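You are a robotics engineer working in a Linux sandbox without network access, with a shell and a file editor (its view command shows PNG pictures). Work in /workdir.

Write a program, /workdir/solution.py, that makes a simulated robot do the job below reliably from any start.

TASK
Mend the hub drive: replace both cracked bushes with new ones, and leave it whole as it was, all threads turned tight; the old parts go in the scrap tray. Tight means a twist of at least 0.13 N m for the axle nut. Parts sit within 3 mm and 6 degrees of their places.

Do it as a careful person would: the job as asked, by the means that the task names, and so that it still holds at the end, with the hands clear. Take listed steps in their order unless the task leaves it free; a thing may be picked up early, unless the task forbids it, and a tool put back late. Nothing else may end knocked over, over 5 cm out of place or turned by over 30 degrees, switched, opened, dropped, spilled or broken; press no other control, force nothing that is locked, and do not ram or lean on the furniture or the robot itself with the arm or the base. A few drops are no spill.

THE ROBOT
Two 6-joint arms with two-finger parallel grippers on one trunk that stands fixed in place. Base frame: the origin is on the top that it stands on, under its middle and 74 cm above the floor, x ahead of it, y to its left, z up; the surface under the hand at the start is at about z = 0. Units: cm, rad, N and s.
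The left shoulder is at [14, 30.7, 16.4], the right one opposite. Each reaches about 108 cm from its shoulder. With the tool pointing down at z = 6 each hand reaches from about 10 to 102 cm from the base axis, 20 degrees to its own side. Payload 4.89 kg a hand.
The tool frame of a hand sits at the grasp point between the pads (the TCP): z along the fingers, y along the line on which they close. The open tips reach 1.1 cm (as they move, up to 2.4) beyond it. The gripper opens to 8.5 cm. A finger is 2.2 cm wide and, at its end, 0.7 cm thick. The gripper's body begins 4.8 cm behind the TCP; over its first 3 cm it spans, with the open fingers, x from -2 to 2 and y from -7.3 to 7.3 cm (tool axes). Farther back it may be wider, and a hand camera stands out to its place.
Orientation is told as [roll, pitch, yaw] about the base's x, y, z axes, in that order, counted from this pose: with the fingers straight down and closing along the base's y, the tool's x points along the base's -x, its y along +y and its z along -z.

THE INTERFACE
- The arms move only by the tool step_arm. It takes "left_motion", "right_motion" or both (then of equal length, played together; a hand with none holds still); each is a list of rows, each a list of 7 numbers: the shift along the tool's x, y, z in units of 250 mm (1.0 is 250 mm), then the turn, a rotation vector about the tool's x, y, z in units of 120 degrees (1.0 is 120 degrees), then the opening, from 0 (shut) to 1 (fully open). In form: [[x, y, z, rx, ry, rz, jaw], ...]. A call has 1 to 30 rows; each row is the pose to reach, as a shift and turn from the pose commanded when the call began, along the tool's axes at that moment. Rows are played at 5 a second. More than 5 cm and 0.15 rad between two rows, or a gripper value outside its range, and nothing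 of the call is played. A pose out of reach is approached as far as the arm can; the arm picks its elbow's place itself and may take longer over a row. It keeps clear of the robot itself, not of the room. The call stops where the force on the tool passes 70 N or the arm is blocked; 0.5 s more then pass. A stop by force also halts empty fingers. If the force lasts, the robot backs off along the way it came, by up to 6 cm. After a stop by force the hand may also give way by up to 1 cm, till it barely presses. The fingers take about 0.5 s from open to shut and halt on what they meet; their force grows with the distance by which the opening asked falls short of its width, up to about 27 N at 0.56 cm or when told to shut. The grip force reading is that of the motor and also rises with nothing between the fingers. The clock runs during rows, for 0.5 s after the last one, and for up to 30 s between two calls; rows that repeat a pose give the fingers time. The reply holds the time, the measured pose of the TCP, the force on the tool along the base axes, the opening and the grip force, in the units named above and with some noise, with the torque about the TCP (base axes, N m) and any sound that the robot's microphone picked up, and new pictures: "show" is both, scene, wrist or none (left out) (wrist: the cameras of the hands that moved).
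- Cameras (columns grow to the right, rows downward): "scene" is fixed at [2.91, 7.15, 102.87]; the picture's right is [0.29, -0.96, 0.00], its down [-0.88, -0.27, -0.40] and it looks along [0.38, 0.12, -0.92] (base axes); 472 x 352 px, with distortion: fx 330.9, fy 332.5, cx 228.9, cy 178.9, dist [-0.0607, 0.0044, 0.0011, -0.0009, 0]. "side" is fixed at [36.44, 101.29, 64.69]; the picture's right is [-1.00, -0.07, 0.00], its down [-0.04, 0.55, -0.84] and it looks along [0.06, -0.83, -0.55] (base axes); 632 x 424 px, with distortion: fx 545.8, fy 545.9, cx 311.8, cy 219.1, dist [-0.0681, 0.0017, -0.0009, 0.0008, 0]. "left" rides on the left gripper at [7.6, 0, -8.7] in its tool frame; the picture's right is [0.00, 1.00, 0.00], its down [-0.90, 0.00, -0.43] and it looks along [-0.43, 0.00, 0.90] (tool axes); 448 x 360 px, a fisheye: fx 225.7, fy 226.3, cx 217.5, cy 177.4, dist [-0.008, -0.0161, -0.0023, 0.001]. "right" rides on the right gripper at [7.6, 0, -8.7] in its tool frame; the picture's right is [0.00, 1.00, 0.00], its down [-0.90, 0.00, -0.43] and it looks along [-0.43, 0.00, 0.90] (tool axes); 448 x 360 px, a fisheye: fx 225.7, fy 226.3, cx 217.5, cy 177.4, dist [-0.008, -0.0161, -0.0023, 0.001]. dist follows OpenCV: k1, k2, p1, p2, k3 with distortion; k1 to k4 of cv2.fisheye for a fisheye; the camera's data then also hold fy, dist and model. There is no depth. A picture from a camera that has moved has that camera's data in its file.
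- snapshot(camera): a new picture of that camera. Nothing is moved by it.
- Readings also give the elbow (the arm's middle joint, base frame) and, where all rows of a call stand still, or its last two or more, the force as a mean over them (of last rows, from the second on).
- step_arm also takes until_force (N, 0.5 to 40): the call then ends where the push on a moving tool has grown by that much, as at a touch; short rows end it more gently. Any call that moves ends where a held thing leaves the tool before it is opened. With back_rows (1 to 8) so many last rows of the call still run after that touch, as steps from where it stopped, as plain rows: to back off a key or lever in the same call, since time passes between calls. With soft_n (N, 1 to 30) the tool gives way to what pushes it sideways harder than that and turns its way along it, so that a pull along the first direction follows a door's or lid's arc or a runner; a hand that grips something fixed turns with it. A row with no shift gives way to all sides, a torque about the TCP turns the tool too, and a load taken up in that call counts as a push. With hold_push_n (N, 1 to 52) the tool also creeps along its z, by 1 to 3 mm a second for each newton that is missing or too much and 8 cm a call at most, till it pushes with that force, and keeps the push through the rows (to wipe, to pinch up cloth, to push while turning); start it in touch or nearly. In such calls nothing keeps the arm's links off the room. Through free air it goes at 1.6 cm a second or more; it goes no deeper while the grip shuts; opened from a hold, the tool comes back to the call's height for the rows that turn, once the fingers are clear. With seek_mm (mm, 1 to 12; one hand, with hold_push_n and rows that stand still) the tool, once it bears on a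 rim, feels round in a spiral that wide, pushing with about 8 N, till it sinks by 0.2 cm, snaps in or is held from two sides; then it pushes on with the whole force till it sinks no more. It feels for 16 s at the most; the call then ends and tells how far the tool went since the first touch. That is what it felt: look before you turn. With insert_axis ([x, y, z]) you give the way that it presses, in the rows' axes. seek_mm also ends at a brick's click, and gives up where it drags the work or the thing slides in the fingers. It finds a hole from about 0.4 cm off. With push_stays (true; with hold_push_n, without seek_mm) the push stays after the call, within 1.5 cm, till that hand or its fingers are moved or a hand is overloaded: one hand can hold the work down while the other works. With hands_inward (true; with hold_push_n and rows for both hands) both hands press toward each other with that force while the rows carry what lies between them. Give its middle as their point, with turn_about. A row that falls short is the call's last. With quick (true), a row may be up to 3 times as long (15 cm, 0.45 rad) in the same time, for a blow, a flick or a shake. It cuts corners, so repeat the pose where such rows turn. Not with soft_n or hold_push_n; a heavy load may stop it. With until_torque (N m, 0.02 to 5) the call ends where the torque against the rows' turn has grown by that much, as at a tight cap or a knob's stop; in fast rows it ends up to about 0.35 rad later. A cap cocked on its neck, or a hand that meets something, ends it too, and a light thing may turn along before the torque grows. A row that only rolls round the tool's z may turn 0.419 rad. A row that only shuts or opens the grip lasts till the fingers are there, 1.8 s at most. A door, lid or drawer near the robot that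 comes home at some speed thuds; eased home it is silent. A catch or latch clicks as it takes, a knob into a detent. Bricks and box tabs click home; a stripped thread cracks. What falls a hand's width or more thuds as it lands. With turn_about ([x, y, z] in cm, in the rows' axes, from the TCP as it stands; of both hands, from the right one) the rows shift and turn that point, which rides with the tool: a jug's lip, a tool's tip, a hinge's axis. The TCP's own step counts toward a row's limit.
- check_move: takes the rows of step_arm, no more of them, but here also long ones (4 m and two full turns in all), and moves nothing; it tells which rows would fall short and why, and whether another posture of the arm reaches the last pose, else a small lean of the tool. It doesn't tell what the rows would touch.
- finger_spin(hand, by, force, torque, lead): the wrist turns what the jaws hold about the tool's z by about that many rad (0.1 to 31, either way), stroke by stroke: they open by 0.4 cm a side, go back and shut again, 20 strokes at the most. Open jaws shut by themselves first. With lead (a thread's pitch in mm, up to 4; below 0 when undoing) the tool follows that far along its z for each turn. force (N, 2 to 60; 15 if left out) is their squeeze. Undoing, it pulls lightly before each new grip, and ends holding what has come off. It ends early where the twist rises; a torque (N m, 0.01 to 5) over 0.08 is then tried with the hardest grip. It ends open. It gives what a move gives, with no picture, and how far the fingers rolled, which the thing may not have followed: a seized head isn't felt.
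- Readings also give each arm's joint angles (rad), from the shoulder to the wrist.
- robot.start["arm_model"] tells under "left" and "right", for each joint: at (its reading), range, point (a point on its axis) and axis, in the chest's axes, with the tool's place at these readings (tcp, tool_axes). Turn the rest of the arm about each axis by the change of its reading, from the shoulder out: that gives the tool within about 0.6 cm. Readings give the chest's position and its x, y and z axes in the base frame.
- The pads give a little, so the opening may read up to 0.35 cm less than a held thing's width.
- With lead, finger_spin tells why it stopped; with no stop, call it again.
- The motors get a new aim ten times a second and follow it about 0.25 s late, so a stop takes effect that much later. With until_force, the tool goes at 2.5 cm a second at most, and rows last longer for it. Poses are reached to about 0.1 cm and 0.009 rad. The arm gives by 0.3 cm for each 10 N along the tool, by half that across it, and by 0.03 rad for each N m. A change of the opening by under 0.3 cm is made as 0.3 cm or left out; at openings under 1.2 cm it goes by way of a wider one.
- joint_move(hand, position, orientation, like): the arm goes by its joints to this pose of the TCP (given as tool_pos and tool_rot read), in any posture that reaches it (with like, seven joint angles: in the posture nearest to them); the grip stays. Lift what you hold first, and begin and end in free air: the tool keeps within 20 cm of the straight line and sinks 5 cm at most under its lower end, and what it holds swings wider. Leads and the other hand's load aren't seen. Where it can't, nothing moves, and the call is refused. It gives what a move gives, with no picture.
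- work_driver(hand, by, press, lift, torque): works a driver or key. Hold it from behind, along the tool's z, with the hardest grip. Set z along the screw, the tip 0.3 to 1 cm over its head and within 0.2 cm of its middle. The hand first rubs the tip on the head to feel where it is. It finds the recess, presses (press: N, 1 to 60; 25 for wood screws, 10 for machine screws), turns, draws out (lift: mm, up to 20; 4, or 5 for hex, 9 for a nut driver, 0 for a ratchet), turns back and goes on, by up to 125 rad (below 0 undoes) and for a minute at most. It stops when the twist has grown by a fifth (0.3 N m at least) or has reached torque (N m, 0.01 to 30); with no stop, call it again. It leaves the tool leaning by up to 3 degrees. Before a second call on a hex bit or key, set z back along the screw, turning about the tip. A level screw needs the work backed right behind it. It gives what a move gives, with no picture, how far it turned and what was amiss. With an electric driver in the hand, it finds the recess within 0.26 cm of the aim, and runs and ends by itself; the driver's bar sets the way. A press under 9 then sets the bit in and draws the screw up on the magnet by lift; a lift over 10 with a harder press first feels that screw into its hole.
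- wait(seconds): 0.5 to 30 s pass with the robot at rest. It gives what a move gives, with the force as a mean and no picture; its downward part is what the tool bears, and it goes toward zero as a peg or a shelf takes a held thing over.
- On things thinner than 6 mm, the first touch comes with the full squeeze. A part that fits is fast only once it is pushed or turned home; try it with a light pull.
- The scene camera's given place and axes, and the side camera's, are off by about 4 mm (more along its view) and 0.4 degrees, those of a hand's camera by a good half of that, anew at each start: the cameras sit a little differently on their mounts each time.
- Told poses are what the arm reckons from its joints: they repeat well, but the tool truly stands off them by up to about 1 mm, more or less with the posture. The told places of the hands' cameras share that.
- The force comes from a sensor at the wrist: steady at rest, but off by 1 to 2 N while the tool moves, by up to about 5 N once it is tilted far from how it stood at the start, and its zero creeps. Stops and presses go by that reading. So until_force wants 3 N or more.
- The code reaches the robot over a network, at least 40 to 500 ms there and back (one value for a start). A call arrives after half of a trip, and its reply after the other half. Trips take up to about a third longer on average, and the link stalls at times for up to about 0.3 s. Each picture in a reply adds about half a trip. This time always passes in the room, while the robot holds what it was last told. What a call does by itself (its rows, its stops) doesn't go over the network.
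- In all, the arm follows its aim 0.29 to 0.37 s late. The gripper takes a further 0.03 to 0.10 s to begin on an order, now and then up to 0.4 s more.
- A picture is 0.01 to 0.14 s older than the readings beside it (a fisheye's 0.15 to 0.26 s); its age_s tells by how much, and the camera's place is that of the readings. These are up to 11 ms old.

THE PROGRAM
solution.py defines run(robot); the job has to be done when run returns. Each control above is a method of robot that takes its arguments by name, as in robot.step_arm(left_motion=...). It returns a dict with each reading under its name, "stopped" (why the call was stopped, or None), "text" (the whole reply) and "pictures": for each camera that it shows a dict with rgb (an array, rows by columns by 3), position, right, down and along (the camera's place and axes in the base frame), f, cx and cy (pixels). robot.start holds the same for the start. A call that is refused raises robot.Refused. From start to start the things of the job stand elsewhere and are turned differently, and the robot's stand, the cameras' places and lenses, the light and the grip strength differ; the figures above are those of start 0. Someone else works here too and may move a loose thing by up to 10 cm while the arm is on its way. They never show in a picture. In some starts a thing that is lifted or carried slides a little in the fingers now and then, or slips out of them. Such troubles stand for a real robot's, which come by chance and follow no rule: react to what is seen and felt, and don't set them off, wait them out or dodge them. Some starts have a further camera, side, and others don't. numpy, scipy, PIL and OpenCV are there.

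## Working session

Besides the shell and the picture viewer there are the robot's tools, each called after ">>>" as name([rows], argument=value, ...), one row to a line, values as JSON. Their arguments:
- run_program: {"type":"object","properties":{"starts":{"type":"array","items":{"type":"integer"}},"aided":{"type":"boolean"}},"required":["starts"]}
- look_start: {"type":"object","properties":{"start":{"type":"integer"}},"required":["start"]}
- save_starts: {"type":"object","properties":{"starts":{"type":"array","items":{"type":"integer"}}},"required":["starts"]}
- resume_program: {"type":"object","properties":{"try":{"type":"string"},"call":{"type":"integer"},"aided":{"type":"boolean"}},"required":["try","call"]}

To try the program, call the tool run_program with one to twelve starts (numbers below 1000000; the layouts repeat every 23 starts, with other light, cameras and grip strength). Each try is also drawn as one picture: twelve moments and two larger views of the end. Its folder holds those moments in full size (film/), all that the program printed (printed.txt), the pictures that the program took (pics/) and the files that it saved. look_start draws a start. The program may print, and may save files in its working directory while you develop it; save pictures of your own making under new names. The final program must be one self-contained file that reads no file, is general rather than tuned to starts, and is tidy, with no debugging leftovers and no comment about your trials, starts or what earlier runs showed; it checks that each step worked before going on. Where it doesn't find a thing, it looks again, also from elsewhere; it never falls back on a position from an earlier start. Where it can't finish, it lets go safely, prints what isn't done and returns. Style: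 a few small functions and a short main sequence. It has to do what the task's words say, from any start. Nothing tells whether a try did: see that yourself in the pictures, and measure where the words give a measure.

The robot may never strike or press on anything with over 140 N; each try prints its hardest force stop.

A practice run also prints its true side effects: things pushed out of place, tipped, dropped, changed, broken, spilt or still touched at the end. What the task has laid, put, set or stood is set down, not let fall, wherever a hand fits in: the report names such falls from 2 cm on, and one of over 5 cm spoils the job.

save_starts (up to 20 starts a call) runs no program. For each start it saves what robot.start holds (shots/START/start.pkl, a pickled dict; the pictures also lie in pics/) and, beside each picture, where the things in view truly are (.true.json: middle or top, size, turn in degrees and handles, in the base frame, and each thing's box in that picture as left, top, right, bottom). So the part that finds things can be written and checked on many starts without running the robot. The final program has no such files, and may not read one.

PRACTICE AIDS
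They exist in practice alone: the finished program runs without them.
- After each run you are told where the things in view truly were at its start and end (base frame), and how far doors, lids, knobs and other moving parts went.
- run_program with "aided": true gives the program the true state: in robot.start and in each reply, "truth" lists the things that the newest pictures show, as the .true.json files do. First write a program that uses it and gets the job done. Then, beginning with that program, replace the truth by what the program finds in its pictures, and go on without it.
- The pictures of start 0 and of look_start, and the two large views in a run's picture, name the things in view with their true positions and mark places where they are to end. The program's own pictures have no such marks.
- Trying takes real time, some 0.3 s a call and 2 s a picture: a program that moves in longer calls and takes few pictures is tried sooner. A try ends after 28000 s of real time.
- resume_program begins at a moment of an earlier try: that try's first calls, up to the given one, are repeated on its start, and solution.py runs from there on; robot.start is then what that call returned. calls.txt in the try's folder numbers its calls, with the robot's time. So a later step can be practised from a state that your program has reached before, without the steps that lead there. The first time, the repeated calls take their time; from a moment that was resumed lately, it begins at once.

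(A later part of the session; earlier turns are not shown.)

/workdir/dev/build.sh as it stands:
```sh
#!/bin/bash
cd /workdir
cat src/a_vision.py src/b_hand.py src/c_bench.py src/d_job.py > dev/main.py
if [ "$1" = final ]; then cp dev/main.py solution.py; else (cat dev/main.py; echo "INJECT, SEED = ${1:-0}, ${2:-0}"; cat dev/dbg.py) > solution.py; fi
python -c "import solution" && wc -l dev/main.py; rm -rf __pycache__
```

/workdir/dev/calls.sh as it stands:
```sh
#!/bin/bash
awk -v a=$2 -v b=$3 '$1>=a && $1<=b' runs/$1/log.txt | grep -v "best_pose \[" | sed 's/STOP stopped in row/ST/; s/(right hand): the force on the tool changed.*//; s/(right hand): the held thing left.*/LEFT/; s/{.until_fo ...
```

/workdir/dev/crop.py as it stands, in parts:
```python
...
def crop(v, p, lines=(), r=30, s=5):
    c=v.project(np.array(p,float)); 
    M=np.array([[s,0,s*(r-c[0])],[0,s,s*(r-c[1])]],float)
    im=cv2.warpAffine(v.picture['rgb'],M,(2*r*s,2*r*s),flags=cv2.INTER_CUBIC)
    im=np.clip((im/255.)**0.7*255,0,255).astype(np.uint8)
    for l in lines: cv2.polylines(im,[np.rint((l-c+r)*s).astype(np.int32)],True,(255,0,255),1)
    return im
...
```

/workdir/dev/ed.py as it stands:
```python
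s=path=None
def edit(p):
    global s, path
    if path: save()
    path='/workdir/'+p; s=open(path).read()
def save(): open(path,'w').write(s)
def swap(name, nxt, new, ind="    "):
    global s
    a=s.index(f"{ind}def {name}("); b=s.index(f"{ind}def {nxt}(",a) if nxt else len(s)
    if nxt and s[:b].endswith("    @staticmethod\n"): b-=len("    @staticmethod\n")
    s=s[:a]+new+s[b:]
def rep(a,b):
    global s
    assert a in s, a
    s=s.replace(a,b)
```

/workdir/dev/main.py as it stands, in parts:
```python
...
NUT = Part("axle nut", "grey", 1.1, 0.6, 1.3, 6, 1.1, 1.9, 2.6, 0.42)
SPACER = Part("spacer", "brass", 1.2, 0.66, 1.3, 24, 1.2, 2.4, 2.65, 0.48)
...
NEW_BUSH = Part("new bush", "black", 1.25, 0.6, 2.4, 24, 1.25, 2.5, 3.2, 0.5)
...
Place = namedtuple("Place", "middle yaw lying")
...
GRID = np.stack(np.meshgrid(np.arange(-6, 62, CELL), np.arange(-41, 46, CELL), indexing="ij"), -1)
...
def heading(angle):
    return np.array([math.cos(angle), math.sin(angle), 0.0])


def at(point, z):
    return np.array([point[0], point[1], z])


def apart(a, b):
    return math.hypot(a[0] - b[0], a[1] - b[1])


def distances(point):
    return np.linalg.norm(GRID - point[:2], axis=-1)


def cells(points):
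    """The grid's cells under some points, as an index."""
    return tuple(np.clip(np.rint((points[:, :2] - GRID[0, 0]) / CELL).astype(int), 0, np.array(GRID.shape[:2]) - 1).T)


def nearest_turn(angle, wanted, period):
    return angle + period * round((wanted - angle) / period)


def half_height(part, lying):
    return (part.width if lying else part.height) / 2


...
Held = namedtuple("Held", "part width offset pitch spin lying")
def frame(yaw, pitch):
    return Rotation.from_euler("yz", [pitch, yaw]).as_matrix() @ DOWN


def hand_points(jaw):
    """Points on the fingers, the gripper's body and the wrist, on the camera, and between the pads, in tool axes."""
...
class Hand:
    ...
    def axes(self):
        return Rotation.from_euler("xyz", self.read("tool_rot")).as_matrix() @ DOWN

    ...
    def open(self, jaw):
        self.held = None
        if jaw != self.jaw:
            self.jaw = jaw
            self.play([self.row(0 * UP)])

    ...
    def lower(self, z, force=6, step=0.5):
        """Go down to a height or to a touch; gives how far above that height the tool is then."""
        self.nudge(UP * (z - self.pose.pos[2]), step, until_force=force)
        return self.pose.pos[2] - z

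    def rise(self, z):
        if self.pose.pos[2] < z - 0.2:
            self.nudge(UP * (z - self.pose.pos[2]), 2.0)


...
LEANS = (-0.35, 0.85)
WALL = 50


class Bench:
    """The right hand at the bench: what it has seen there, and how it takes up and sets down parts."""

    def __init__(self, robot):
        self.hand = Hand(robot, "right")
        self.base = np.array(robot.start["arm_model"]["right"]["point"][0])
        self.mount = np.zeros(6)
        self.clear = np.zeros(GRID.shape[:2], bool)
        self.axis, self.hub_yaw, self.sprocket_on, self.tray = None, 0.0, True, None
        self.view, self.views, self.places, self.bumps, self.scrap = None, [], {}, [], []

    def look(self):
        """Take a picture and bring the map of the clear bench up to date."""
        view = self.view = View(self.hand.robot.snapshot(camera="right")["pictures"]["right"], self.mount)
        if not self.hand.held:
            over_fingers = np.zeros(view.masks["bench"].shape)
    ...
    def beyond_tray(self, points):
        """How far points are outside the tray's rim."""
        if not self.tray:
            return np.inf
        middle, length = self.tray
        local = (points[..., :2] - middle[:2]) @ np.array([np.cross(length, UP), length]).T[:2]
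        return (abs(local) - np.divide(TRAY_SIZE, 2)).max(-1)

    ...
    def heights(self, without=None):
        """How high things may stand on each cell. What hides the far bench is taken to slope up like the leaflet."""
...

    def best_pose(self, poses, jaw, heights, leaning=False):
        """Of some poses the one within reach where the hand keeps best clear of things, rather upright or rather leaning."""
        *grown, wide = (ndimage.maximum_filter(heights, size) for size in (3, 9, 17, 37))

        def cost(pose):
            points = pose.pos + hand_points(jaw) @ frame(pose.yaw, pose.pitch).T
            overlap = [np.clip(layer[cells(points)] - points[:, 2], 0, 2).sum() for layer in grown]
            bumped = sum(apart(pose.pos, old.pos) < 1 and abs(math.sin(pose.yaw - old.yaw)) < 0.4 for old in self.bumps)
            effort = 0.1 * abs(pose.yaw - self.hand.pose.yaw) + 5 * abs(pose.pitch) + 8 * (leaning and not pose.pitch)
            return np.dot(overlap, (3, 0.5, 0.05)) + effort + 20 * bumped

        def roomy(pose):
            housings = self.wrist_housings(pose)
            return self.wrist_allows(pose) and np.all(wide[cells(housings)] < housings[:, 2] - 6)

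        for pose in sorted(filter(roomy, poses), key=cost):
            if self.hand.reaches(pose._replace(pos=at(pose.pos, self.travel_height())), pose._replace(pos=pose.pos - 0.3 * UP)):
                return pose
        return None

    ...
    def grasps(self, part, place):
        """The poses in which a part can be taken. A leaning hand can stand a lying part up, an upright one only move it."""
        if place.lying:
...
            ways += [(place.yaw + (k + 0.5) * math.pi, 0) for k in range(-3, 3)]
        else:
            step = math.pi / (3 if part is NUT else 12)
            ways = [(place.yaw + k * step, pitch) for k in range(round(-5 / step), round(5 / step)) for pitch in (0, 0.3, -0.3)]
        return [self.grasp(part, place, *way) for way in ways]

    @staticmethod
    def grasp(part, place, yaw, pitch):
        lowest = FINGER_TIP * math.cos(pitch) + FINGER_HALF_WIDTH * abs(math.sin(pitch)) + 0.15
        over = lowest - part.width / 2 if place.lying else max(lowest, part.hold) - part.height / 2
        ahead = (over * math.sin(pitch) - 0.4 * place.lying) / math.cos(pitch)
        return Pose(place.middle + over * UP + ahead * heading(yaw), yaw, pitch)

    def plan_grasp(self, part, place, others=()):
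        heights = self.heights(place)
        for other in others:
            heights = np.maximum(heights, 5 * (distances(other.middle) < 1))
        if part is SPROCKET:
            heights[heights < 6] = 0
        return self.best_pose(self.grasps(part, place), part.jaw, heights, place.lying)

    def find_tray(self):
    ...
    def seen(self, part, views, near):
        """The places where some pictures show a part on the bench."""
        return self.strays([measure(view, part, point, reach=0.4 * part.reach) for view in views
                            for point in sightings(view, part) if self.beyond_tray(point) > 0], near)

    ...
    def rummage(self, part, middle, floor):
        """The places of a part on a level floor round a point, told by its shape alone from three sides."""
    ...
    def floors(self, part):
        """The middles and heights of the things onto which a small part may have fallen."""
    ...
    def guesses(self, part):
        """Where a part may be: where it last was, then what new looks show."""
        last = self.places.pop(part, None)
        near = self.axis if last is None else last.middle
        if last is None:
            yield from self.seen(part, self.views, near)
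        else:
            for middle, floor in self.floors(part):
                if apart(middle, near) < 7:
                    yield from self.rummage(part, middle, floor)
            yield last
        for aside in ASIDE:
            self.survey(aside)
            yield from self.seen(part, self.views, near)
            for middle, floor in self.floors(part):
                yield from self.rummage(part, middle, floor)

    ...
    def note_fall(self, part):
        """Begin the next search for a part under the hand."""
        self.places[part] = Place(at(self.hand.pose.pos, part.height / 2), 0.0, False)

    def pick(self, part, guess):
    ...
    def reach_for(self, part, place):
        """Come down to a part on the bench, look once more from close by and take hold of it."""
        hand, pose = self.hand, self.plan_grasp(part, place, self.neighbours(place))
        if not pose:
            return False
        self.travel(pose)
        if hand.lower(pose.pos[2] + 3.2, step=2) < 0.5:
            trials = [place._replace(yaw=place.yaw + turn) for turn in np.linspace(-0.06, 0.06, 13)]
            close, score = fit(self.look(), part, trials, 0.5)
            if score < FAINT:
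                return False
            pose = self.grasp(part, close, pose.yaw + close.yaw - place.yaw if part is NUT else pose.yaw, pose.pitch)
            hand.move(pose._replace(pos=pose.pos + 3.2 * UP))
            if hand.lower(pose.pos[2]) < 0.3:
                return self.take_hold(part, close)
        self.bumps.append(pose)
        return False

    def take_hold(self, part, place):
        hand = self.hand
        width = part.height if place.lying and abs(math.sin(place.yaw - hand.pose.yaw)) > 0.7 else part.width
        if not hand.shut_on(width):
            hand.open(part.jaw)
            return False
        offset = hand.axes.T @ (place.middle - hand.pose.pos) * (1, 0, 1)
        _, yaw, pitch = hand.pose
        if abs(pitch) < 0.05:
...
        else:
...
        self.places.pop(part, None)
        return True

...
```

```bash
cd /workdir && cp -r src dev/src_042 && PYTHONPATH=dev:$PYTHONPATH python - <<'EOF'
from ed import *
edit('src/c_bench.py')
rep('''WALL = 50

''','''WALL = 50


def quarter_turn(place, pose):
    """The turn against the tool into which the closing fingers square up a lying part."""
    return nearest_turn(0.0, place.yaw - pose.yaw, math.pi / 2)


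def endwise(place, pose):
    return place.lying and abs(math.sin(quarter_turn(place, pose))) > 0.5


def standing_pitch(place, pose):
    """The tool's pitch that stands up a lying part taken in a pose; 0 if that grasp can only move it."""
    pitch = pose.pitch - math.copysign(1.2, pose.pitch)
    return pitch if place.lying and not endwise(place, pose) and -0.4 < pitch < 0.9 else 0.0

''')
rep('''        self.view, self.views, self.places, self.bumps, self.scrap = None, [], {}, [], []
''','''        self.view, self.views, self.places = None, [], {}
        self.bumps, self.scrap, self.perches = [], [], []
''')
rep('''    def best_pose(self, poses, jaw, heights, leaning=False):
        """Of some poses the one within reach where the hand keeps best clear of things, rather upright or rather leaning."""
''','''    def best_pose(self, poses, jaw, heights, toll=lambda pose: 0):
        """Of some poses the one within reach where the hand keeps best clear of things, with little lean and toll."""
''')
rep(''' + 5 * abs(pose.pitch) + 8 * (leaning and not pose.pitch)
''',''' + 5 * abs(pose.pitch) + toll(pose)
''')
rep('''        """The poses in which a part can be taken. A leaning hand can stand a lying part up, an upright one only move it."""
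        if place.lying:
            ways = [(place.yaw + k * math.pi, pitch) for k in range(-2, 3) for pitch in (0, *LEANS)]
            ways += [(place.yaw + (k + 0.5) * math.pi, 0) for k in range(-3, 3)]
        else:
            step = math.pi / (3 if part is NUT else 12)
            ways = [(place.yaw + k * step, pitch) for k in range(round(-5 / step), round(5 / step)) for pitch in (0, 0.3, -0.3)]
        return [self.grasp(part, place, *way) for way in ways]
''','''        """The poses in which a part can be taken without the tray's wall coming between the fingers."""
        if place.lying:
            turns, pitches = [k * math.pi / 2 + skew for k in range(-6, 7) for skew in (0, -0.35, 0.35)], (0, 0.5, *LEANS)
        else:
            turns, pitches = np.arange(-5, 5, 1 if part is NUT else 0.25) * math.pi / 3, (0, 0.3, -0.3, 0.6)
        for pose in (self.grasp(part, place, place.yaw + turn, pitch) for turn in turns for pitch in pitches):
            fingers = place.middle + np.outer((-1, 1), (4.25 * part.jaw + 0.3) * heading(pose.yaw + math.pi / 2))
            if np.all((self.beyond_tray(fingers) < -0.2) == (self.beyond_tray(place.middle) < -0.2)):
                yield pose
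''')
rep('''0.4 * place.lying) / math.cos(pitch)''','''0.4 * (place.lying or pitch > 0.4)) / math.cos(pitch)''')
rep('''        return self.best_pose(self.grasps(part, place), part.jaw, heights, place.lying)
''','''
        def toll(pose):
            skew = place.yaw - pose.yaw - quarter_turn(place, pose)
            return place.lying * (10 * abs(skew) + 8 * (not standing_pitch(place, pose)))

        return self.best_pose(self.grasps(part, place), part.jaw, heights, toll)
''')
rep('''        """Where a part may be: where it last was, then what new looks show."""
        last = self.places.pop(part, None)
        near = self.axis if last is None else last.middle
        if last is None:
            yield from self.seen(part, self.views, near)
        else:
            for middle, floor in self.floors(part):
                if apart(middle, near) < 7:
                    yield from self.rummage(part, middle, floor)
            yield last
''','''        """Where a part may be: on what it has fallen near, where it last was, then what new looks show."""
        last, perches, self.perches = self.places.pop(part, None), self.perches, []
        near = last.middle if last else self.axis
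        for middle, floor in perches:
            yield from self.rummage(part, middle, floor)
        yield from [last] if last else self.seen(part, self.views, near)
''')
rep('''        """Begin the next search for a part under the hand."""
        self.places[part] = Place(at(self.hand.pose.pos, part.height / 2), 0.0, False)
''','''        """Begin the next search for a part under the hand and on the things near it."""
        self.places[part] = Place(at(self.hand.pose.pos, part.height / 2), 0.0, False)
        self.perches = [(middle, floor) for middle, floor in self.floors(part) if apart(middle, self.hand.pose.pos) < 12]
''')
rep('''            if hand.lower(pose.pos[2]) < 0.3:
                return self.take_hold(part, close)
''','''            short = hand.lower(pose.pos[2])
            if short < (1.1 if place.lying and part.height > 2 else 0.3):
                hand.rise(hand.pose.pos[2] + 0.25 * (short > 0.3))
                return self.take_hold(part, close)
''')
rep('''        width = part.height if place.lying and abs(math.sin(place.yaw - hand.pose.yaw)) > 0.7 else part.width
''','''        width = part.height if endwise(place, hand.pose) else part.width
''')
rep('''        offset = hand.axes.T @ (place.middle - hand.pose.pos) * (1, 0, 1)
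        _, yaw, pitch = hand.pose
        if abs(pitch) < 0.05:
            hand.held = Held(part, width, offset, 0.0, place.yaw - yaw, place.lying)
        else:
            hand.held = Held(part, width, offset, pitch - math.copysign(1.2, pitch) * place.lying, place.yaw - yaw, False)
''','''        pose = hand.pose
        offset = hand.axes.T @ (place.middle - pose.pos) * (1, 0, 1)
        spin = quarter_turn(place, pose) if place.lying else place.yaw - pose.yaw
        if pitch := standing_pitch(place, pose):
            hand.held = Held(part, width, offset, pitch, spin, False)
        else:
            hand.held = Held(part, width, offset, pose.pitch * (abs(pose.pitch) > 0.05), spin, place.lying)
''')
save()
EOF
dev/build.sh && python dev/t_nb.py | tr '\n' ';'; cat > dev/t_near.py <<'EOF'
import sys; sys.path.insert(0,'dev')
from main import *
import collections
class R:
    start={"arm_model":{"right":{"point":[[6,-42,0]]}},"right_joint angles":[0.5,0,0,0,0,0,0.5],"right_tool_rot":[0,0,0],"right_tool_pos":[30,0,20]}
b=Bench(R()); b.axis=np.array([31.5,8,0]); b.hand.reaches=lambda *p: True
rng=np.random.default_rng(0); st=collections.Counter()
for n in range(360):
    part,lying=[(NUT,1),(NUT,0),(SPACER,1),(SPACER,0),(NEW_BUSH,1),(NEW_BUSH,0)][n%6]
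    b.sprocket_on=part is not NEW_BUSH
    p=at(b.axis+rng.uniform(8.3,10)*heading(rng.uniform(0,6.28)),half_height(part,lying)); pl=Place(p,rng.uniform(0,3.14),bool(lying))
    b.clear=(GRID[...,0]<50)&(distances(p)>1.5)
    pose=b.plan_grasp(part,pl)
    if not pose: st[part.name,lying,'none']+=1; continue
    pts=pose.pos+hand_points(part.jaw)@frame(pose.yaw,pose.pitch).T
    st[part.name,lying,'hit' if (b.heights(pl)[cells(pts)]>pts[:,2]).any() else 'ok']+=1
print(sorted(st.items()))
EOF
echo; python dev/t_near.py
```

```text
1114 dev/main.py
('axle nut', 0, 'hit') 4;('axle nut', 0, 'ok') 36;('axle nut', 1, 'ok') 40;('new bush', 0, 'ok') 40;('new bush', 1, 'hit') 5;('new bush', 1, 'ok') 35;('spacer', 0, 'hit') 1;('spacer', 0, 'ok') 39;('spacer', 1, 'hit') 4;('spacer', 1, 'ok') 36;
[(('axle nut', 0, 'hit'), 15), (('axle nut', 0, 'ok'), 45), (('axle nut', 1, 'hit'), 6), (('axle nut', 1, 'ok'), 54), (('new bush', 0, 'ok'), 60), (('new bush', 1, 'ok'), 60), (('spacer', 0, 'ok'), 60), (('spacer', 1, 'hit'), 10), (('spacer', 1, 'ok'), 50)]
```

```bash
cd /workdir && PYTHONPATH=dev:$PYTHONPATH python - <<'EOF'
from ed import *
edit('src/c_bench.py')
rep('''            turns, pitches = [k * math.pi / 2 + skew for k in range(-6, 7) for skew in (0, -0.35, 0.35)], (0, 0.5, *LEANS)
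        else:
            turns, pitches = np.arange(-5, 5, 1 if part is NUT else 0.25) * math.pi / 3, (0, 0.3, -0.3, 0.6)
''','''            turns = [k * math.pi / 2 + skew for k in range(-6, 7) for skew in (0, -0.35, 0.35)]
        else:
            turns = np.arange(-7, 8, 1 if part is NUT else 0.25) * math.pi / 3
        pitches = (0, 0.6, -0.55, *LEANS) if place.lying else (0, 0.6, -0.55, 0.3, -0.3)
''')
save()
EOF
dev/build.sh && python dev/t_near.py; sed -i "s/    st\[part.name,lying,'hit' if (b.heights(pl)\[cells(pts)\]>pts\[:,2\]).any() else 'ok'\]+=1/    bad=b.heights(pl)[cells(pts)]>pts[:,2]; st[part.name,lying,'hit' if bad.any() else 'ok']+=1\n    if bad.any() and len(sys.argv)>1: print(part.name,lying,np.round(p-b.axis,1)[:2],round(apart(p,b.axis),1),round(pose.yaw,1),pose.pitch,hand_points(part.jaw)[bad][:2].round(1).tolist())/" dev/t_near.py; python dev/t_near.py v | head -24 | cut -c1-140
```

```text
1115 dev/main.py
[(('axle nut', 0, 'hit'), 7), (('axle nut', 0, 'ok'), 53), (('axle nut', 1, 'hit'), 6), (('axle nut', 1, 'ok'), 54), (('new bush', 0, 'ok'), 60), (('new bush', 1, 'ok'), 60), (('spacer', 0, 'ok'), 60), (('spacer', 1, 'hit'), 11), (('spacer', 1, 'ok'), 49)]
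spacer 1 [ 8.4 -1.5] 8.6 2.8 -0.35 [[11.3, -2.5, -9.0], [11.3, 0.0, -9.0]]
axle nut 1 [ 7.6 -4.8] 9.0 2.9 -0.35 [[11.3, -2.5, -9.0], [11.3, 0.0, -9.0]]
axle nut 1 [ 9.  -1.4] 9.1 2.4 -0.35 [[11.3, -2.5, -9.0]]
axle nut 0 [-4.  -7.6] 8.6 0.6 -0.55 [[-1.1, 2.5, 2.3]]
spacer 1 [7.6 3.6] 8.4 -2.0 -0.55 [[-1.1, -2.0, 2.3], [-1.1, -2.7, 2.3]]
spacer 1 [ 8.4 -2. ] 8.6 2.5 -0.35 [[-1.1, 2.7, 2.3], [11.3, -2.5, -9.0]]
axle nut 0 [-8.3  1.3] 8.4 0.3 -0.55 [[-1.1, -1.8, 2.3], [-1.1, -2.5, 2.3]]
axle nut 0 [7.8 3.8] 8.7 -2.0 -0.55 [[-1.1, -1.8, 2.3], [-1.1, -2.5, 2.3]]
axle nut 0 [2.7 8.6] 9.0 -1.2 -0.55 [[-1.1, -2.5, 2.3]]
spacer 1 [8.5 0.3] 8.5 2.9 -0.35 [[11.3, -2.5, -9.0], [11.3, 0.0, -9.0]]
spacer 1 [1.4 9.1] 9.2 -1.1 -0.55 [[-1.1, -2.7, 2.3]]
spacer 1 [ 1.2 -8.3] 8.4 2.2 -0.55 [[-1.1, -2.0, 2.3], [-1.1, -2.7, 2.3]]
axle nut 1 [8.5 0.7] 8.5 2.9 -0.35 [[11.3, -2.5, -9.0], [11.3, 0.0, -9.0]]
spacer 1 [7.5 3.9] 8.5 3.6 -0.35 [[11.3, 2.5, -9.0]]
axle nut 0 [ 6.8 -5.7] 8.8 1.9 -0.55 [[-1.1, 2.5, 2.3]]
spacer 1 [-1.5 -8.2] 8.3 1.8 -0.55 [[-1.1, -2.0, 2.3], [-1.1, -2.7, 2.3]]
axle nut 1 [ 8.1 -3.4] 8.8 2.9 -0.35 [[11.3, -2.5, -9.0], [11.3, 0.0, -9.0]]
axle nut 1 [7.3 4.5] 8.6 3.5 -0.35 [[11.3, 2.5, -9.0]]
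spacer 1 [ 8.3 -0.7] 8.4 2.9 -0.35 [[11.3, -2.5, -9.0], [11.3, 0.0, -9.0]]
axle nut 0 [6.4 5.4] 8.3 3.6 -0.55 [[11.3, 2.5, -9.0]]
spacer 1 [8.9 0.7] 8.9 2.9 -0.35 [[11.3, -2.5, -9.0], [11.3, 0.0, -9.0]]
spacer 1 [6.6 5.2] 8.4 0.8 0.6 [[1.1, 2.0, 2.3], [1.1, 2.7, 2.3]]
axle nut 0 [ 8.2 -1.9] 8.4 -0.5 0.3 [[1.1, -2.5, 2.3]]
axle nut 1 [6.5 5.6] 8.5 -1.9 -0.55 [[-1.1, -2.5, 2.3]]
```

```bash
cd /workdir && dev/build.sh 0.005 7; grep "^INJECT" solution.py
```

```text
1115 dev/main.py
INJECT, SEED = 0.005, 7
```

>>> run_program(starts=[140,143,144,145,146,147,149,150,151,152], aided=true)

```text
start 140: the program ran to its end; ended at 861 s after 404 calls; force stops 0; side effects: none; picture: runs/043_start140/film.png
truly, at the start (base frame, cm): new bush middle [36.7, -6.8, 1.2], turned -92.0 degrees; new bush middle [18.0, 5.1, 1.2], turned -32.0 degrees; chain sprocket middle [31.5, 8.0, 9.5], turned -90.0 degrees; axle spacer middle [31.5, 8.0, 11.9], turned -90.0 degrees; axle nut middle [31.5, 8.0, 13.2], turned -90.0 degrees; scrap top [25.0, 24.6, 0.4], turned -121.0 degrees; leaflet middle [55.0, 5.8, 13.3], turned -76.0 degrees
truly, at the end (base frame, cm): new bush middle [34.1, 10.5, 7.9], turned 164.0 degrees; new bush middle [34.1, 5.5, 7.9], turned -47.0 degrees; chain sprocket middle [31.5, 8.0, 9.5], turned -90.0 degrees; axle spacer middle [31.4, 8.0, 11.9], turned 169.0 degrees; axle nut middle [31.5, 8.0, 13.2], turned -67.0 degrees; cracked bush middle [26.1, 26.5, 1.6], turned -154.0 degrees; cracked bush middle [23.7, 22.7, 1.6], turned -64.0 degrees; scrap top [25.0, 24.6, 0.4], turned -121.0 degrees; leaflet middle [55.0, 5.8, 13.3], turned -76.0 degrees; scrap tray middle [25.0, 24.6, 1.8], turned -121.0 degrees
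injected 4 slips 0

start 143: the program ran to its end; ended at 653 s after 329 calls; force stops 0; side effects: none; picture: runs/043_start143/film.png
truly, at the start (base frame, cm): new bush middle [21.1, -4.6, 1.2], turned 109.0 degrees; new bush middle [33.8, -10.0, 1.2], turned 11.0 degrees; chain sprocket middle [31.5, 3.0, 9.5], turned -90.0 degrees; axle spacer middle [31.5, 3.0, 11.9], turned -90.0 degrees; axle nut middle [31.5, 3.0, 13.2], turned -90.0 degrees; scrap top [17.2, 9.6, 0.4], turned -96.0 degrees; leaflet middle [51.8, 15.4, 13.3], turned -89.0 degrees
truly, at the end (base frame, cm): new bush middle [34.1, 0.5, 7.9], turned -161.0 degrees; new bush middle [34.0, 5.5, 7.9], turned 59.0 degrees; chain sprocket middle [31.5, 3.0, 9.5], turned -90.0 degrees; axle spacer middle [31.5, 3.0, 11.9], turned -105.0 degrees; axle nut middle [31.5, 3.0, 13.2], turned 110.0 degrees; cracked bush middle [17.2, 12.1, 1.6], turned -124.0 degrees; cracked bush middle [17.1, 7.2, 1.6], turned -49.0 degrees; scrap top [17.2, 9.6, 0.4], turned -96.0 degrees; leaflet middle [51.8, 15.4, 13.3], turned -89.0 degrees; scrap tray middle [17.2, 9.6, 1.8], turned -96.0 degrees
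injected 2 slips 1

start 144: the program ran to its end; ended at 790 s after 619 calls; force stops 0; side effects: none; picture: runs/043_start144/film.png
truly, at the start (base frame, cm): new bush middle [22.6, -19.5, 1.2], turned -106.0 degrees; new bush middle [45.3, 3.1, 1.2], turned -101.0 degrees; chain sprocket middle [31.5, 8.0, 9.5], turned -90.0 degrees; axle spacer middle [31.5, 8.0, 11.9], turned -90.0 degrees; axle nut middle [31.5, 8.0, 13.2], turned -90.0 degrees; scrap top [32.8, 22.9, 0.4], turned -102.0 degrees; leaflet middle [59.6, 12.5, 13.3], turned -93.0 degrees
truly, at the end (base frame, cm): new bush middle [34.1, 10.6, 7.9], turned -61.0 degrees; new bush middle [34.1, 5.5, 7.9], turned 19.0 degrees; chain sprocket middle [31.5, 8.0, 9.5], turned -90.0 degrees; axle spacer middle [31.6, 8.0, 11.9], turned -92.0 degrees; axle nut middle [1.0, 22.7, 0.7], turned 42.0 degrees; cracked bush middle [33.3, 25.4, 1.6], turned -154.0 degrees; cracked bush middle [32.4, 20.5, 1.6], turned -80.0 degrees; scrap top [32.8, 22.9, 0.4], turned -102.0 degrees; scrap tray middle [32.8, 22.9, 1.8], turned -102.0 degrees; leaflet middle [59.6, 12.5, 13.3], turned -93.0 degrees
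Stopped: no axle nut is to be found where it can be taken up. Not done: build drive
injected 2 slips 1

start 145: the program ran to its end; ended at 671 s after 335 calls; force stops 0; side effects: none; picture: runs/043_start145/film.png
truly, at the start (base frame, cm): new bush middle [23.2, -17.3, 1.2], turned -16.0 degrees; new bush middle [46.1, 12.4, 1.2], turned 104.0 degrees; chain sprocket middle [31.5, 8.0, 9.5], turned -90.0 degrees; axle spacer middle [31.5, 8.0, 11.9], turned -90.0 degrees; axle nut middle [31.5, 8.0, 13.2], turned -90.0 degrees; scrap top [23.8, 24.8, 0.4], turned -88.0 degrees; leaflet middle [62.2, 15.9, 13.3], turned -89.0 degrees
truly, at the end (base frame, cm): new bush middle [34.1, 10.6, 7.9], turned 33.0 degrees; new bush middle [34.1, 5.5, 7.9], turned 149.0 degrees; chain sprocket middle [31.5, 8.1, 9.5], turned -90.0 degrees; axle spacer middle [31.4, 8.0, 11.9], turned -46.0 degrees; axle nut middle [31.5, 8.0, 13.2], turned 111.0 degrees; cracked bush middle [23.6, 26.9, 1.6], turned -110.0 degrees; cracked bush middle [23.8, 22.5, 1.6], turned -50.0 degrees; scrap top [23.8, 24.8, 0.4], turned -88.0 degrees; scrap tray middle [23.8, 24.8, 1.8], turned -88.0 degrees; leaflet middle [62.2, 15.9, 13.3], turned -89.0 degrees
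injected 2 slips 0

start 146: the program ran to its end; ended at 904 s after 514 calls; force stops 0; side effects: none; picture: runs/043_start146/film.png
truly, at the start (base frame, cm): new bush middle [22.4, -13.1, 1.2], turned -93.0 degrees; new bush middle [18.4, -21.3, 1.2], turned -115.0 degrees; chain sprocket middle [31.5, 3.0, 9.5], turned -90.0 degrees; axle spacer middle [31.5, 3.0, 11.9], turned -90.0 degrees; axle nut middle [31.5, 3.0, 13.2], turned -90.0 degrees; scrap top [28.5, 23.5, 0.4], turned -71.0 degrees; leaflet middle [53.9, 15.4, 13.3], turned -90.0 degrees; scrap tray middle [28.5, 23.5, 1.8], turned -71.0 degrees
truly, at the end (base frame, cm): new bush middle [34.1, 0.5, 7.9], turned -85.0 degrees; new bush middle [34.1, 5.6, 7.9], turned -63.0 degrees; chain sprocket middle [31.5, 2.9, 9.5], turned -90.0 degrees; axle spacer middle [31.5, 3.0, 11.9], turned -46.0 degrees; axle nut middle [31.5, 3.0, 13.2], turned -137.0 degrees; cracked bush middle [27.6, 25.9, 1.6], turned -94.0 degrees; cracked bush middle [29.3, 21.1, 1.6], turned -49.0 degrees; scrap top [28.5, 23.5, 0.4], turned -71.0 degrees; leaflet middle [53.9, 15.4, 13.3], turned -90.0 degrees; scrap tray middle [28.5, 23.5, 1.8], turned -71.0 degrees
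injected 3 slips 0

start 147: the program ran to its end; ended at 1043 s after 851 calls; force stops 0; side effects: none; picture: runs/043_start147/film.png
truly, at the start (base frame, cm): new bush middle [20.2, -14.3, 1.2], turned 7.0 degrees; new bush middle [17.4, 4.9, 1.2], turned 108.0 degrees; chain sprocket middle [31.5, 8.0, 9.5], turned -90.0 degrees; axle spacer middle [31.5, 8.0, 11.9], turned -90.0 degrees; axle nut middle [31.5, 8.0, 13.2], turned -90.0 degrees; scrap top [17.3, 16.6, 0.4], turned 148.0 degrees; leaflet middle [55.9, 17.6, 13.3], turned -89.0 degrees; blue plug middle [39.4, -36.6, 0.7], turned -90.0 degrees; blue plug middle [39.4, -41.4, 0.7], turned -90.0 degrees
truly, at the end (base frame, cm): 
injected 5 slips 1

start 149: the program ran to its end; ended at 816 s after 417 calls; force stops 0; side effects: none; picture: runs/043_start149/film.png
truly, at the start (base frame, cm): new bush middle [35.7, -10.2, 1.2], turned -137.0 degrees; new bush middle [37.6, 17.5, 1.2], turned 135.0 degrees; chain sprocket middle [31.5, 3.0, 9.5], turned -90.0 degrees; axle spacer middle [31.5, 3.0, 11.9], turned -90.0 degrees; axle nut middle [31.5, 3.0, 13.2], turned -90.0 degrees; scrap top [21.5, 21.3, 0.4], turned -120.0 degrees; leaflet middle [62.4, -4.4, 13.3], turned -87.0 degrees; scrap tray middle [21.5, 21.3, 1.8], turned -120.0 degrees; blue plug middle [39.4, -41.6, 0.7], turned -90.0 degrees
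truly, at the end (base frame, cm): new bush middle [34.0, 0.5, 7.9], turned -61.0 degrees; new bush middle [34.0, 5.5, 7.9], turned -180.0 degrees; new bush middle [29.0, 5.5, 7.9], turned -90.0 degrees; new bush middle [29.0, 0.5, 7.9], turned -91.0 degrees; chain sprocket middle [23.9, -9.5, -1.5], turned -111.0 degrees; axle spacer middle [43.5, 1.2, 0.7], turned -84.0 degrees; axle nut middle [43.4, 12.0, 0.7], turned 41.0 degrees; cracked bush middle [22.8, 23.6, 1.6], turned -7.0 degrees; cracked bush middle [20.3, 19.2, 1.6], turned -79.0 degrees; scrap top [21.5, 21.3, 0.4], turned -120.0 degrees; scrap tray middle [21.5, 21.3, 1.8], turned -120.0 degrees; leaflet middle [62.4, -4.4, 13.3], turned -87.0 degrees
Stopped: no sprocket is to be found where it can be taken up. Not done: build drive
injected 5 slips 2

start 150: the program ran to its end; ended at 1194 s after 555 calls; force stops 0; side effects: none; picture: runs/043_start150/film.png
truly, at the start (base frame, cm): new bush middle [22.3, -15.3, 1.2], turned -11.0 degrees; new bush middle [23.0, -4.2, 1.2], turned 49.0 degrees; chain sprocket middle [31.5, 8.0, 9.5], turned -90.0 degrees; axle spacer middle [31.5, 8.0, 11.9], turned -90.0 degrees; axle nut middle [31.5, 8.0, 13.2], turned -90.0 degrees; scrap top [14.1, 16.3, 0.4], turned -118.0 degrees; leaflet middle [53.4, 7.0, 13.3], turned -100.0 degrees
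truly, at the end (base frame, cm): new bush middle [34.0, 5.5, 7.9], turned 6.0 degrees; new bush middle [34.1, 10.6, 7.9], turned 30.0 degrees; chain sprocket middle [31.5, 8.0, 9.5], turned -90.0 degrees; axle spacer middle [31.4, 8.0, 11.9], turned -90.0 degrees; axle nut middle [31.5, 8.0, 13.2], turned 171.0 degrees; cracked bush middle [14.8, 18.3, 1.6], turned 176.0 degrees; cracked bush middle [13.1, 14.2, 1.6], turned -94.0 degrees; scrap top [14.1, 16.3, 0.4], turned -118.0 degrees; leaflet middle [53.4, 7.0, 13.3], turned -100.0 degrees; scrap tray middle [14.1, 16.3, 1.8], turned -118.0 degrees
injected 6 slips 1

start 151: the program ran to its end; ended at 706 s after 331 calls; force stops 0; side effects: none; picture: runs/043_start151/film.png
truly, at the start (base frame, cm): new bush middle [38.4, -11.0, 1.2], turned -103.0 degrees; new bush middle [40.7, 6.0, 1.2], turned -102.0 degrees; chain sprocket middle [31.5, 3.0, 9.5], turned -90.0 degrees; axle spacer middle [31.5, 3.0, 11.9], turned -90.0 degrees; axle nut middle [31.5, 3.0, 13.2], turned -90.0 degrees; scrap top [26.2, 21.4, 0.4], turned -121.0 degrees; leaflet middle [55.0, -7.3, 13.3], turned -95.0 degrees
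truly, at the end (base frame, cm): new bush middle [34.1, 0.5, 7.9], turned 17.0 degrees; new bush middle [34.1, 5.6, 7.9], turned -60.0 degrees; chain sprocket middle [31.5, 3.0, 9.5], turned -90.0 degrees; axle spacer middle [31.4, 3.0, 11.9], turned -106.0 degrees; axle nut middle [31.5, 3.0, 13.2], turned -71.0 degrees; cracked bush middle [27.4, 23.6, 1.6], turned 176.0 degrees; cracked bush middle [24.9, 19.4, 1.6], turned -94.0 degrees; scrap top [26.2, 21.4, 0.4], turned -121.0 degrees; leaflet middle [55.0, -7.3, 13.3], turned -95.0 degrees; scrap tray middle [26.2, 21.4, 1.8], turned -121.0 degrees
injected 1 slips 0

start 152: the program ran to its end; ended at 1078 s after 499 calls; force stops 0; side effects: none; picture: runs/043_start152/film.png
truly, at the start (base frame, cm): new bush middle [2.4, -7.7, 1.2], turned 20.0 degrees; new bush middle [30.9, -17.3, 1.2], turned 154.0 degrees; chain sprocket middle [31.5, 8.0, 9.5], turned -90.0 degrees; axle spacer middle [31.5, 8.0, 11.9], turned -90.0 degrees; axle nut middle [31.5, 8.0, 13.2], turned -90.0 degrees; scrap top [27.8, 29.8, 0.4], turned -60.0 degrees; leaflet middle [58.1, 21.6, 13.3], turned -82.0 degrees; scrap tray middle [27.8, 29.8, 1.8], turned -60.0 degrees
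truly, at the end (base frame, cm): new bush middle [34.1, 5.5, 7.9], turned 146.0 degrees; chain sprocket middle [31.5, 8.0, 9.5], turned -90.0 degrees; axle spacer middle [28.7, 11.2, 10.3], turned -120.0 degrees; axle nut middle [39.6, 20.5, 0.7], turned 56.0 degrees; cracked bush middle [26.2, 31.6, 1.6], turned -94.0 degrees; cracked bush middle [29.1, 27.7, 1.6], turned -34.0 degrees; scrap top [27.8, 29.8, 0.4], turned -60.0 degrees; scrap tray middle [27.8, 29.8, 1.8], turned -60.0 degrees; leaflet middle [58.1, 21.6, 13.3], turned -82.0 degrees
Stopped: no spacer is to be found where it can be taken up. Not done: build drive
injected 6 slips 0
```

```bash
cd /workdir && grep "left the tool" runs/043_start149/log.txt | cut -c1-130; n=$(grep "left the tool" runs/043_start149/log.txt | tail -1 | awk '{print $1}'); dev/calls.sh 043_start149 $((n-3)) $((n+8)) 130 | grep "\. r\|TRUE chain" | head -9; echo; tail -7 runs/043_start147/log.txt | cut -c1-120; grep -c "\. check" runs/043_start147/log.txt; grep -h -A2 "left the tool" runs/0[234]*/log.txt | grep -c "" ; python - <<'EOF'
from PIL import Image
a=Image.open('runs/043_start147/film.png').crop((0,600,1280,1000)); b=Image.open('runs/043_start149/film.png').crop((0,600,1280,1000))
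W=Image.new('RGB',(1280,800)); W.paste(a,(0,0)); W.paste(b,(0,400)); W.save('m1.png')
import glob,re,collections
c=collections.Counter()
for f in glob.glob('runs/0[234]*/log.txt'):
    part=None
    for l in open(f):
        m=re.search(r'> take_hold (.*?) Pl',l)
        if m: part=m.group(1)
        if 'left the tool' in l:
            c[part]+=1
            if part=='sprocket': print(f[5:18],l[:75].strip())
print(c)
EOF
```

```text
 195   411      . r [22.73, 23.52, 8.94] [0.002, -0.002, 1.236] F [0.2, -0.3, 0.3] Tz 0.0 gap 0.0  STOP stopped in row 3 (right ha
 376   760     . r [30.5, 0.64, 19.52] [-0.002, 0.007, 0.775] F [0.0, -0.5, 0.3] Tz 0.01 gap 0.0  STOP stopped in row 6 (right han
 373 754 . r [23.74, -14.45, 4.78] [0.0, -0.004, 0.766] F [0.0, -0.5, 0.5] Tz 0.01 gap 5.92 uf6 
 374 756 . r [23.72, -14.45, 4.78] [0.002, -0.002, 0.766] F [-0.2, -0.8, 0.4] Tz 0.01 gap 4.03 
 375 758 . r [23.65, -14.41, 19.6] [0.002, -0.004, 0.766] F [-0.4, -0.6, -5.1] Tz 0.0 gap 4.03 
 376 760 . r [30.5, 0.64, 19.52] [-0.002, 0.007, 0.775] F [0.0, -0.5, 0.3] Tz 0.01 gap 0.0 ST 6 LEFT
 377 762 . r [30.51, 0.67, 19.5] [-0.002, 0.007, 0.775] F [-0.1, -0.5, 0.3] Tz 0.0 gap 5.92 
 378 763 . r [31.49, 3.02, 17.28] [0.002, -0.004, 0.777] F [-0.1, -0.6, 0.0] Tz 0.01 gap 5.92 
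 379 766 . r [31.48, 3.03, 12.45] [0.002, -0.003, 0.775] F [-0.2, -0.2, 0.2] Tz 0.02 gap 5.92 uf6 
 380 768 . r [31.48, 3.02, 12.46] [0.002, -0.003, 0.777] F [0.2, 0.3, 0.2] Tz 0.23 gap 1.15 
 381 770 . r [31.48, 3.02, 12.45] [0.002, -0.003, 0.777] F [-0.1, -0.1, 0.2] Tz 0.01 gap 6.0 

 843  1038    . r [31.57, 8.03, 15.17] [-0.005, -0.004, -2.772] F [-2.5, 2.4, 1.0] Tz 0.28 gap 1.93  
 843  1038   < tighten True
 844  1039   . r [31.6, 8.0, 15.16] [-0.002, -0.002, -2.786] F [-0.1, -0.2, 0.2] Tz 0.03 gap 3.56  
 844  1039 > withdraw
 845  1040  . r [31.59, 8.0, 15.16] [-0.002, -0.002, -2.786] F [0.1, 0.4, 0.2] Tz 0.01 gap 3.84  
 846  1043  . r [31.54, 7.97, 30.0] [-0.002, 0.0, -2.786] F [-0.1, 0.3, 0.0] Tz 0.01 gap 3.84  
 846  1043 mount [np.float64(0.13025), np.float64(-0.06529), np.float64(0.20031), np.float64(-0.00481), np.float64(-0.00
384
219
042_start148/ 96   206     . r [19.15, -9.19, 10.45] [0.0, 0.0, -0.337] F [-0.4, -0.1,
043_start150/ 440   917     . r [34.32, 29.63, 12.04] [0.0, -0.003, 0.785] F [1.2, 1.0,
043_start149/ 376   760     . r [30.5, 0.64, 19.52] [-0.002, 0.007, 0.775] F [0.0, -0.5,
023_start1/lo 97   209   . r [31.4, 18.1, 19.57] [-0.005, 0.0, 0.714] F [-0.1, 0.1, -0.
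032_start107/ 93   196     . r [17.0, -13.28, 15.85] [-0.002, 0.002, 1.759] F [-1.2, 0.
023_start15/l 97   199     . r [19.35, -14.49, 13.9] [0.0, 0.0, 0.445] F [0.5, 0.0, 0.3
042_start142/ 426   891     . r [21.22, -3.26, 13.9] [0.002, 0.005, 0.71] F [0.1, 0.3, 0
043_start147/ 744   816     . r [34.25, 28.47, 18.98] [0.001, -0.003, 0.785] F [-0.3, 0.
Counter({'axle nut': 19, 'spacer': 17, 'new bush': 10, 'sprocket': 8, 'cracked bush': 1})
```

View /workdir/m1.png

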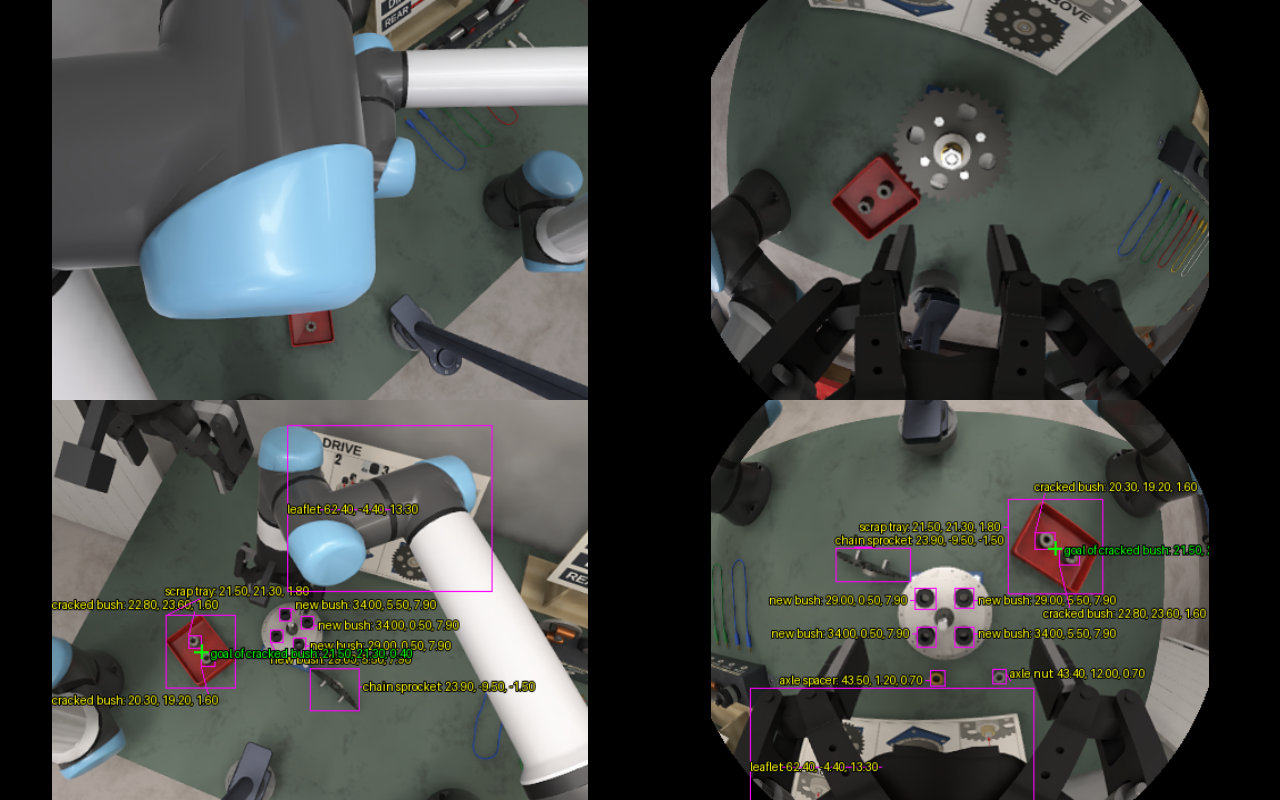

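```bash
cd /workdir && cat dev/build.sh && dev/build.sh final && wc solution.py && awk 'length>130' solution.py | head && grep -n -i -E "truth|trial|start [0-9]|debug|open\(|inject" solution.py
```

```text
#!/bin/bash
cd /workdir
cat src/a_vision.py src/b_hand.py src/c_bench.py src/d_job.py > dev/main.py
if [ "$1" = final ]; then cp dev/main.py solution.py; else (cat dev/main.py; echo "INJECT, SEED = ${1:-0}, ${2:-0}"; cat dev/dbg.py) > solution.py; fi
python -c "import solution" && wc -l dev/main.py; rm -rf __pycache__
1115 dev/main.py
 1115  6251 53487 solution.py
219:    """The best of some trial places, each shifted by up to `reach` to suit the picture, and its score."""
235:        trials = [Place(at(near, floor + part.width / 2), yaw, True) for yaw in np.arange(0, math.pi, 0.2)]
236:        lying, lying_score = fit(view, part, trials, reach)
380:    def open(self, jaw):
387:        self.open(0.0)
453:            hand.open(1.0)
608:        self.hand.open(1.0)
645:        self.hand.open(part.jaw)
689:            trials = [place._replace(yaw=place.yaw + turn) for turn in np.linspace(-0.06, 0.06, 13)]
690:            close, score = fit(self.look(), part, trials, 0.5)
706:            hand.open(part.jaw)
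770:        hand.open(part.jaw)
820:        trials = [Place(place.middle + rise * UP, yaw, False) for rise in np.linspace(-1.2, 1.2, 9)]
824:            seen, score = fit(view, SPROCKET, trials, 1.5)
845:        hand.open(part.jaw)
862:        hand.open(0.34)
917:        self.hand.open(1.0)
1011:        hand.open(OLD_BUSH.jaw)
1013:        hand.open(0.0)
1042:                    hand.open(SPROCKET.jaw)
1073:                return hand.open(NUT.jaw)
1078:        hand.open(0.34)
1102:        hand.open(max(hand.jaw, OLD_BUSH.jaw))
```

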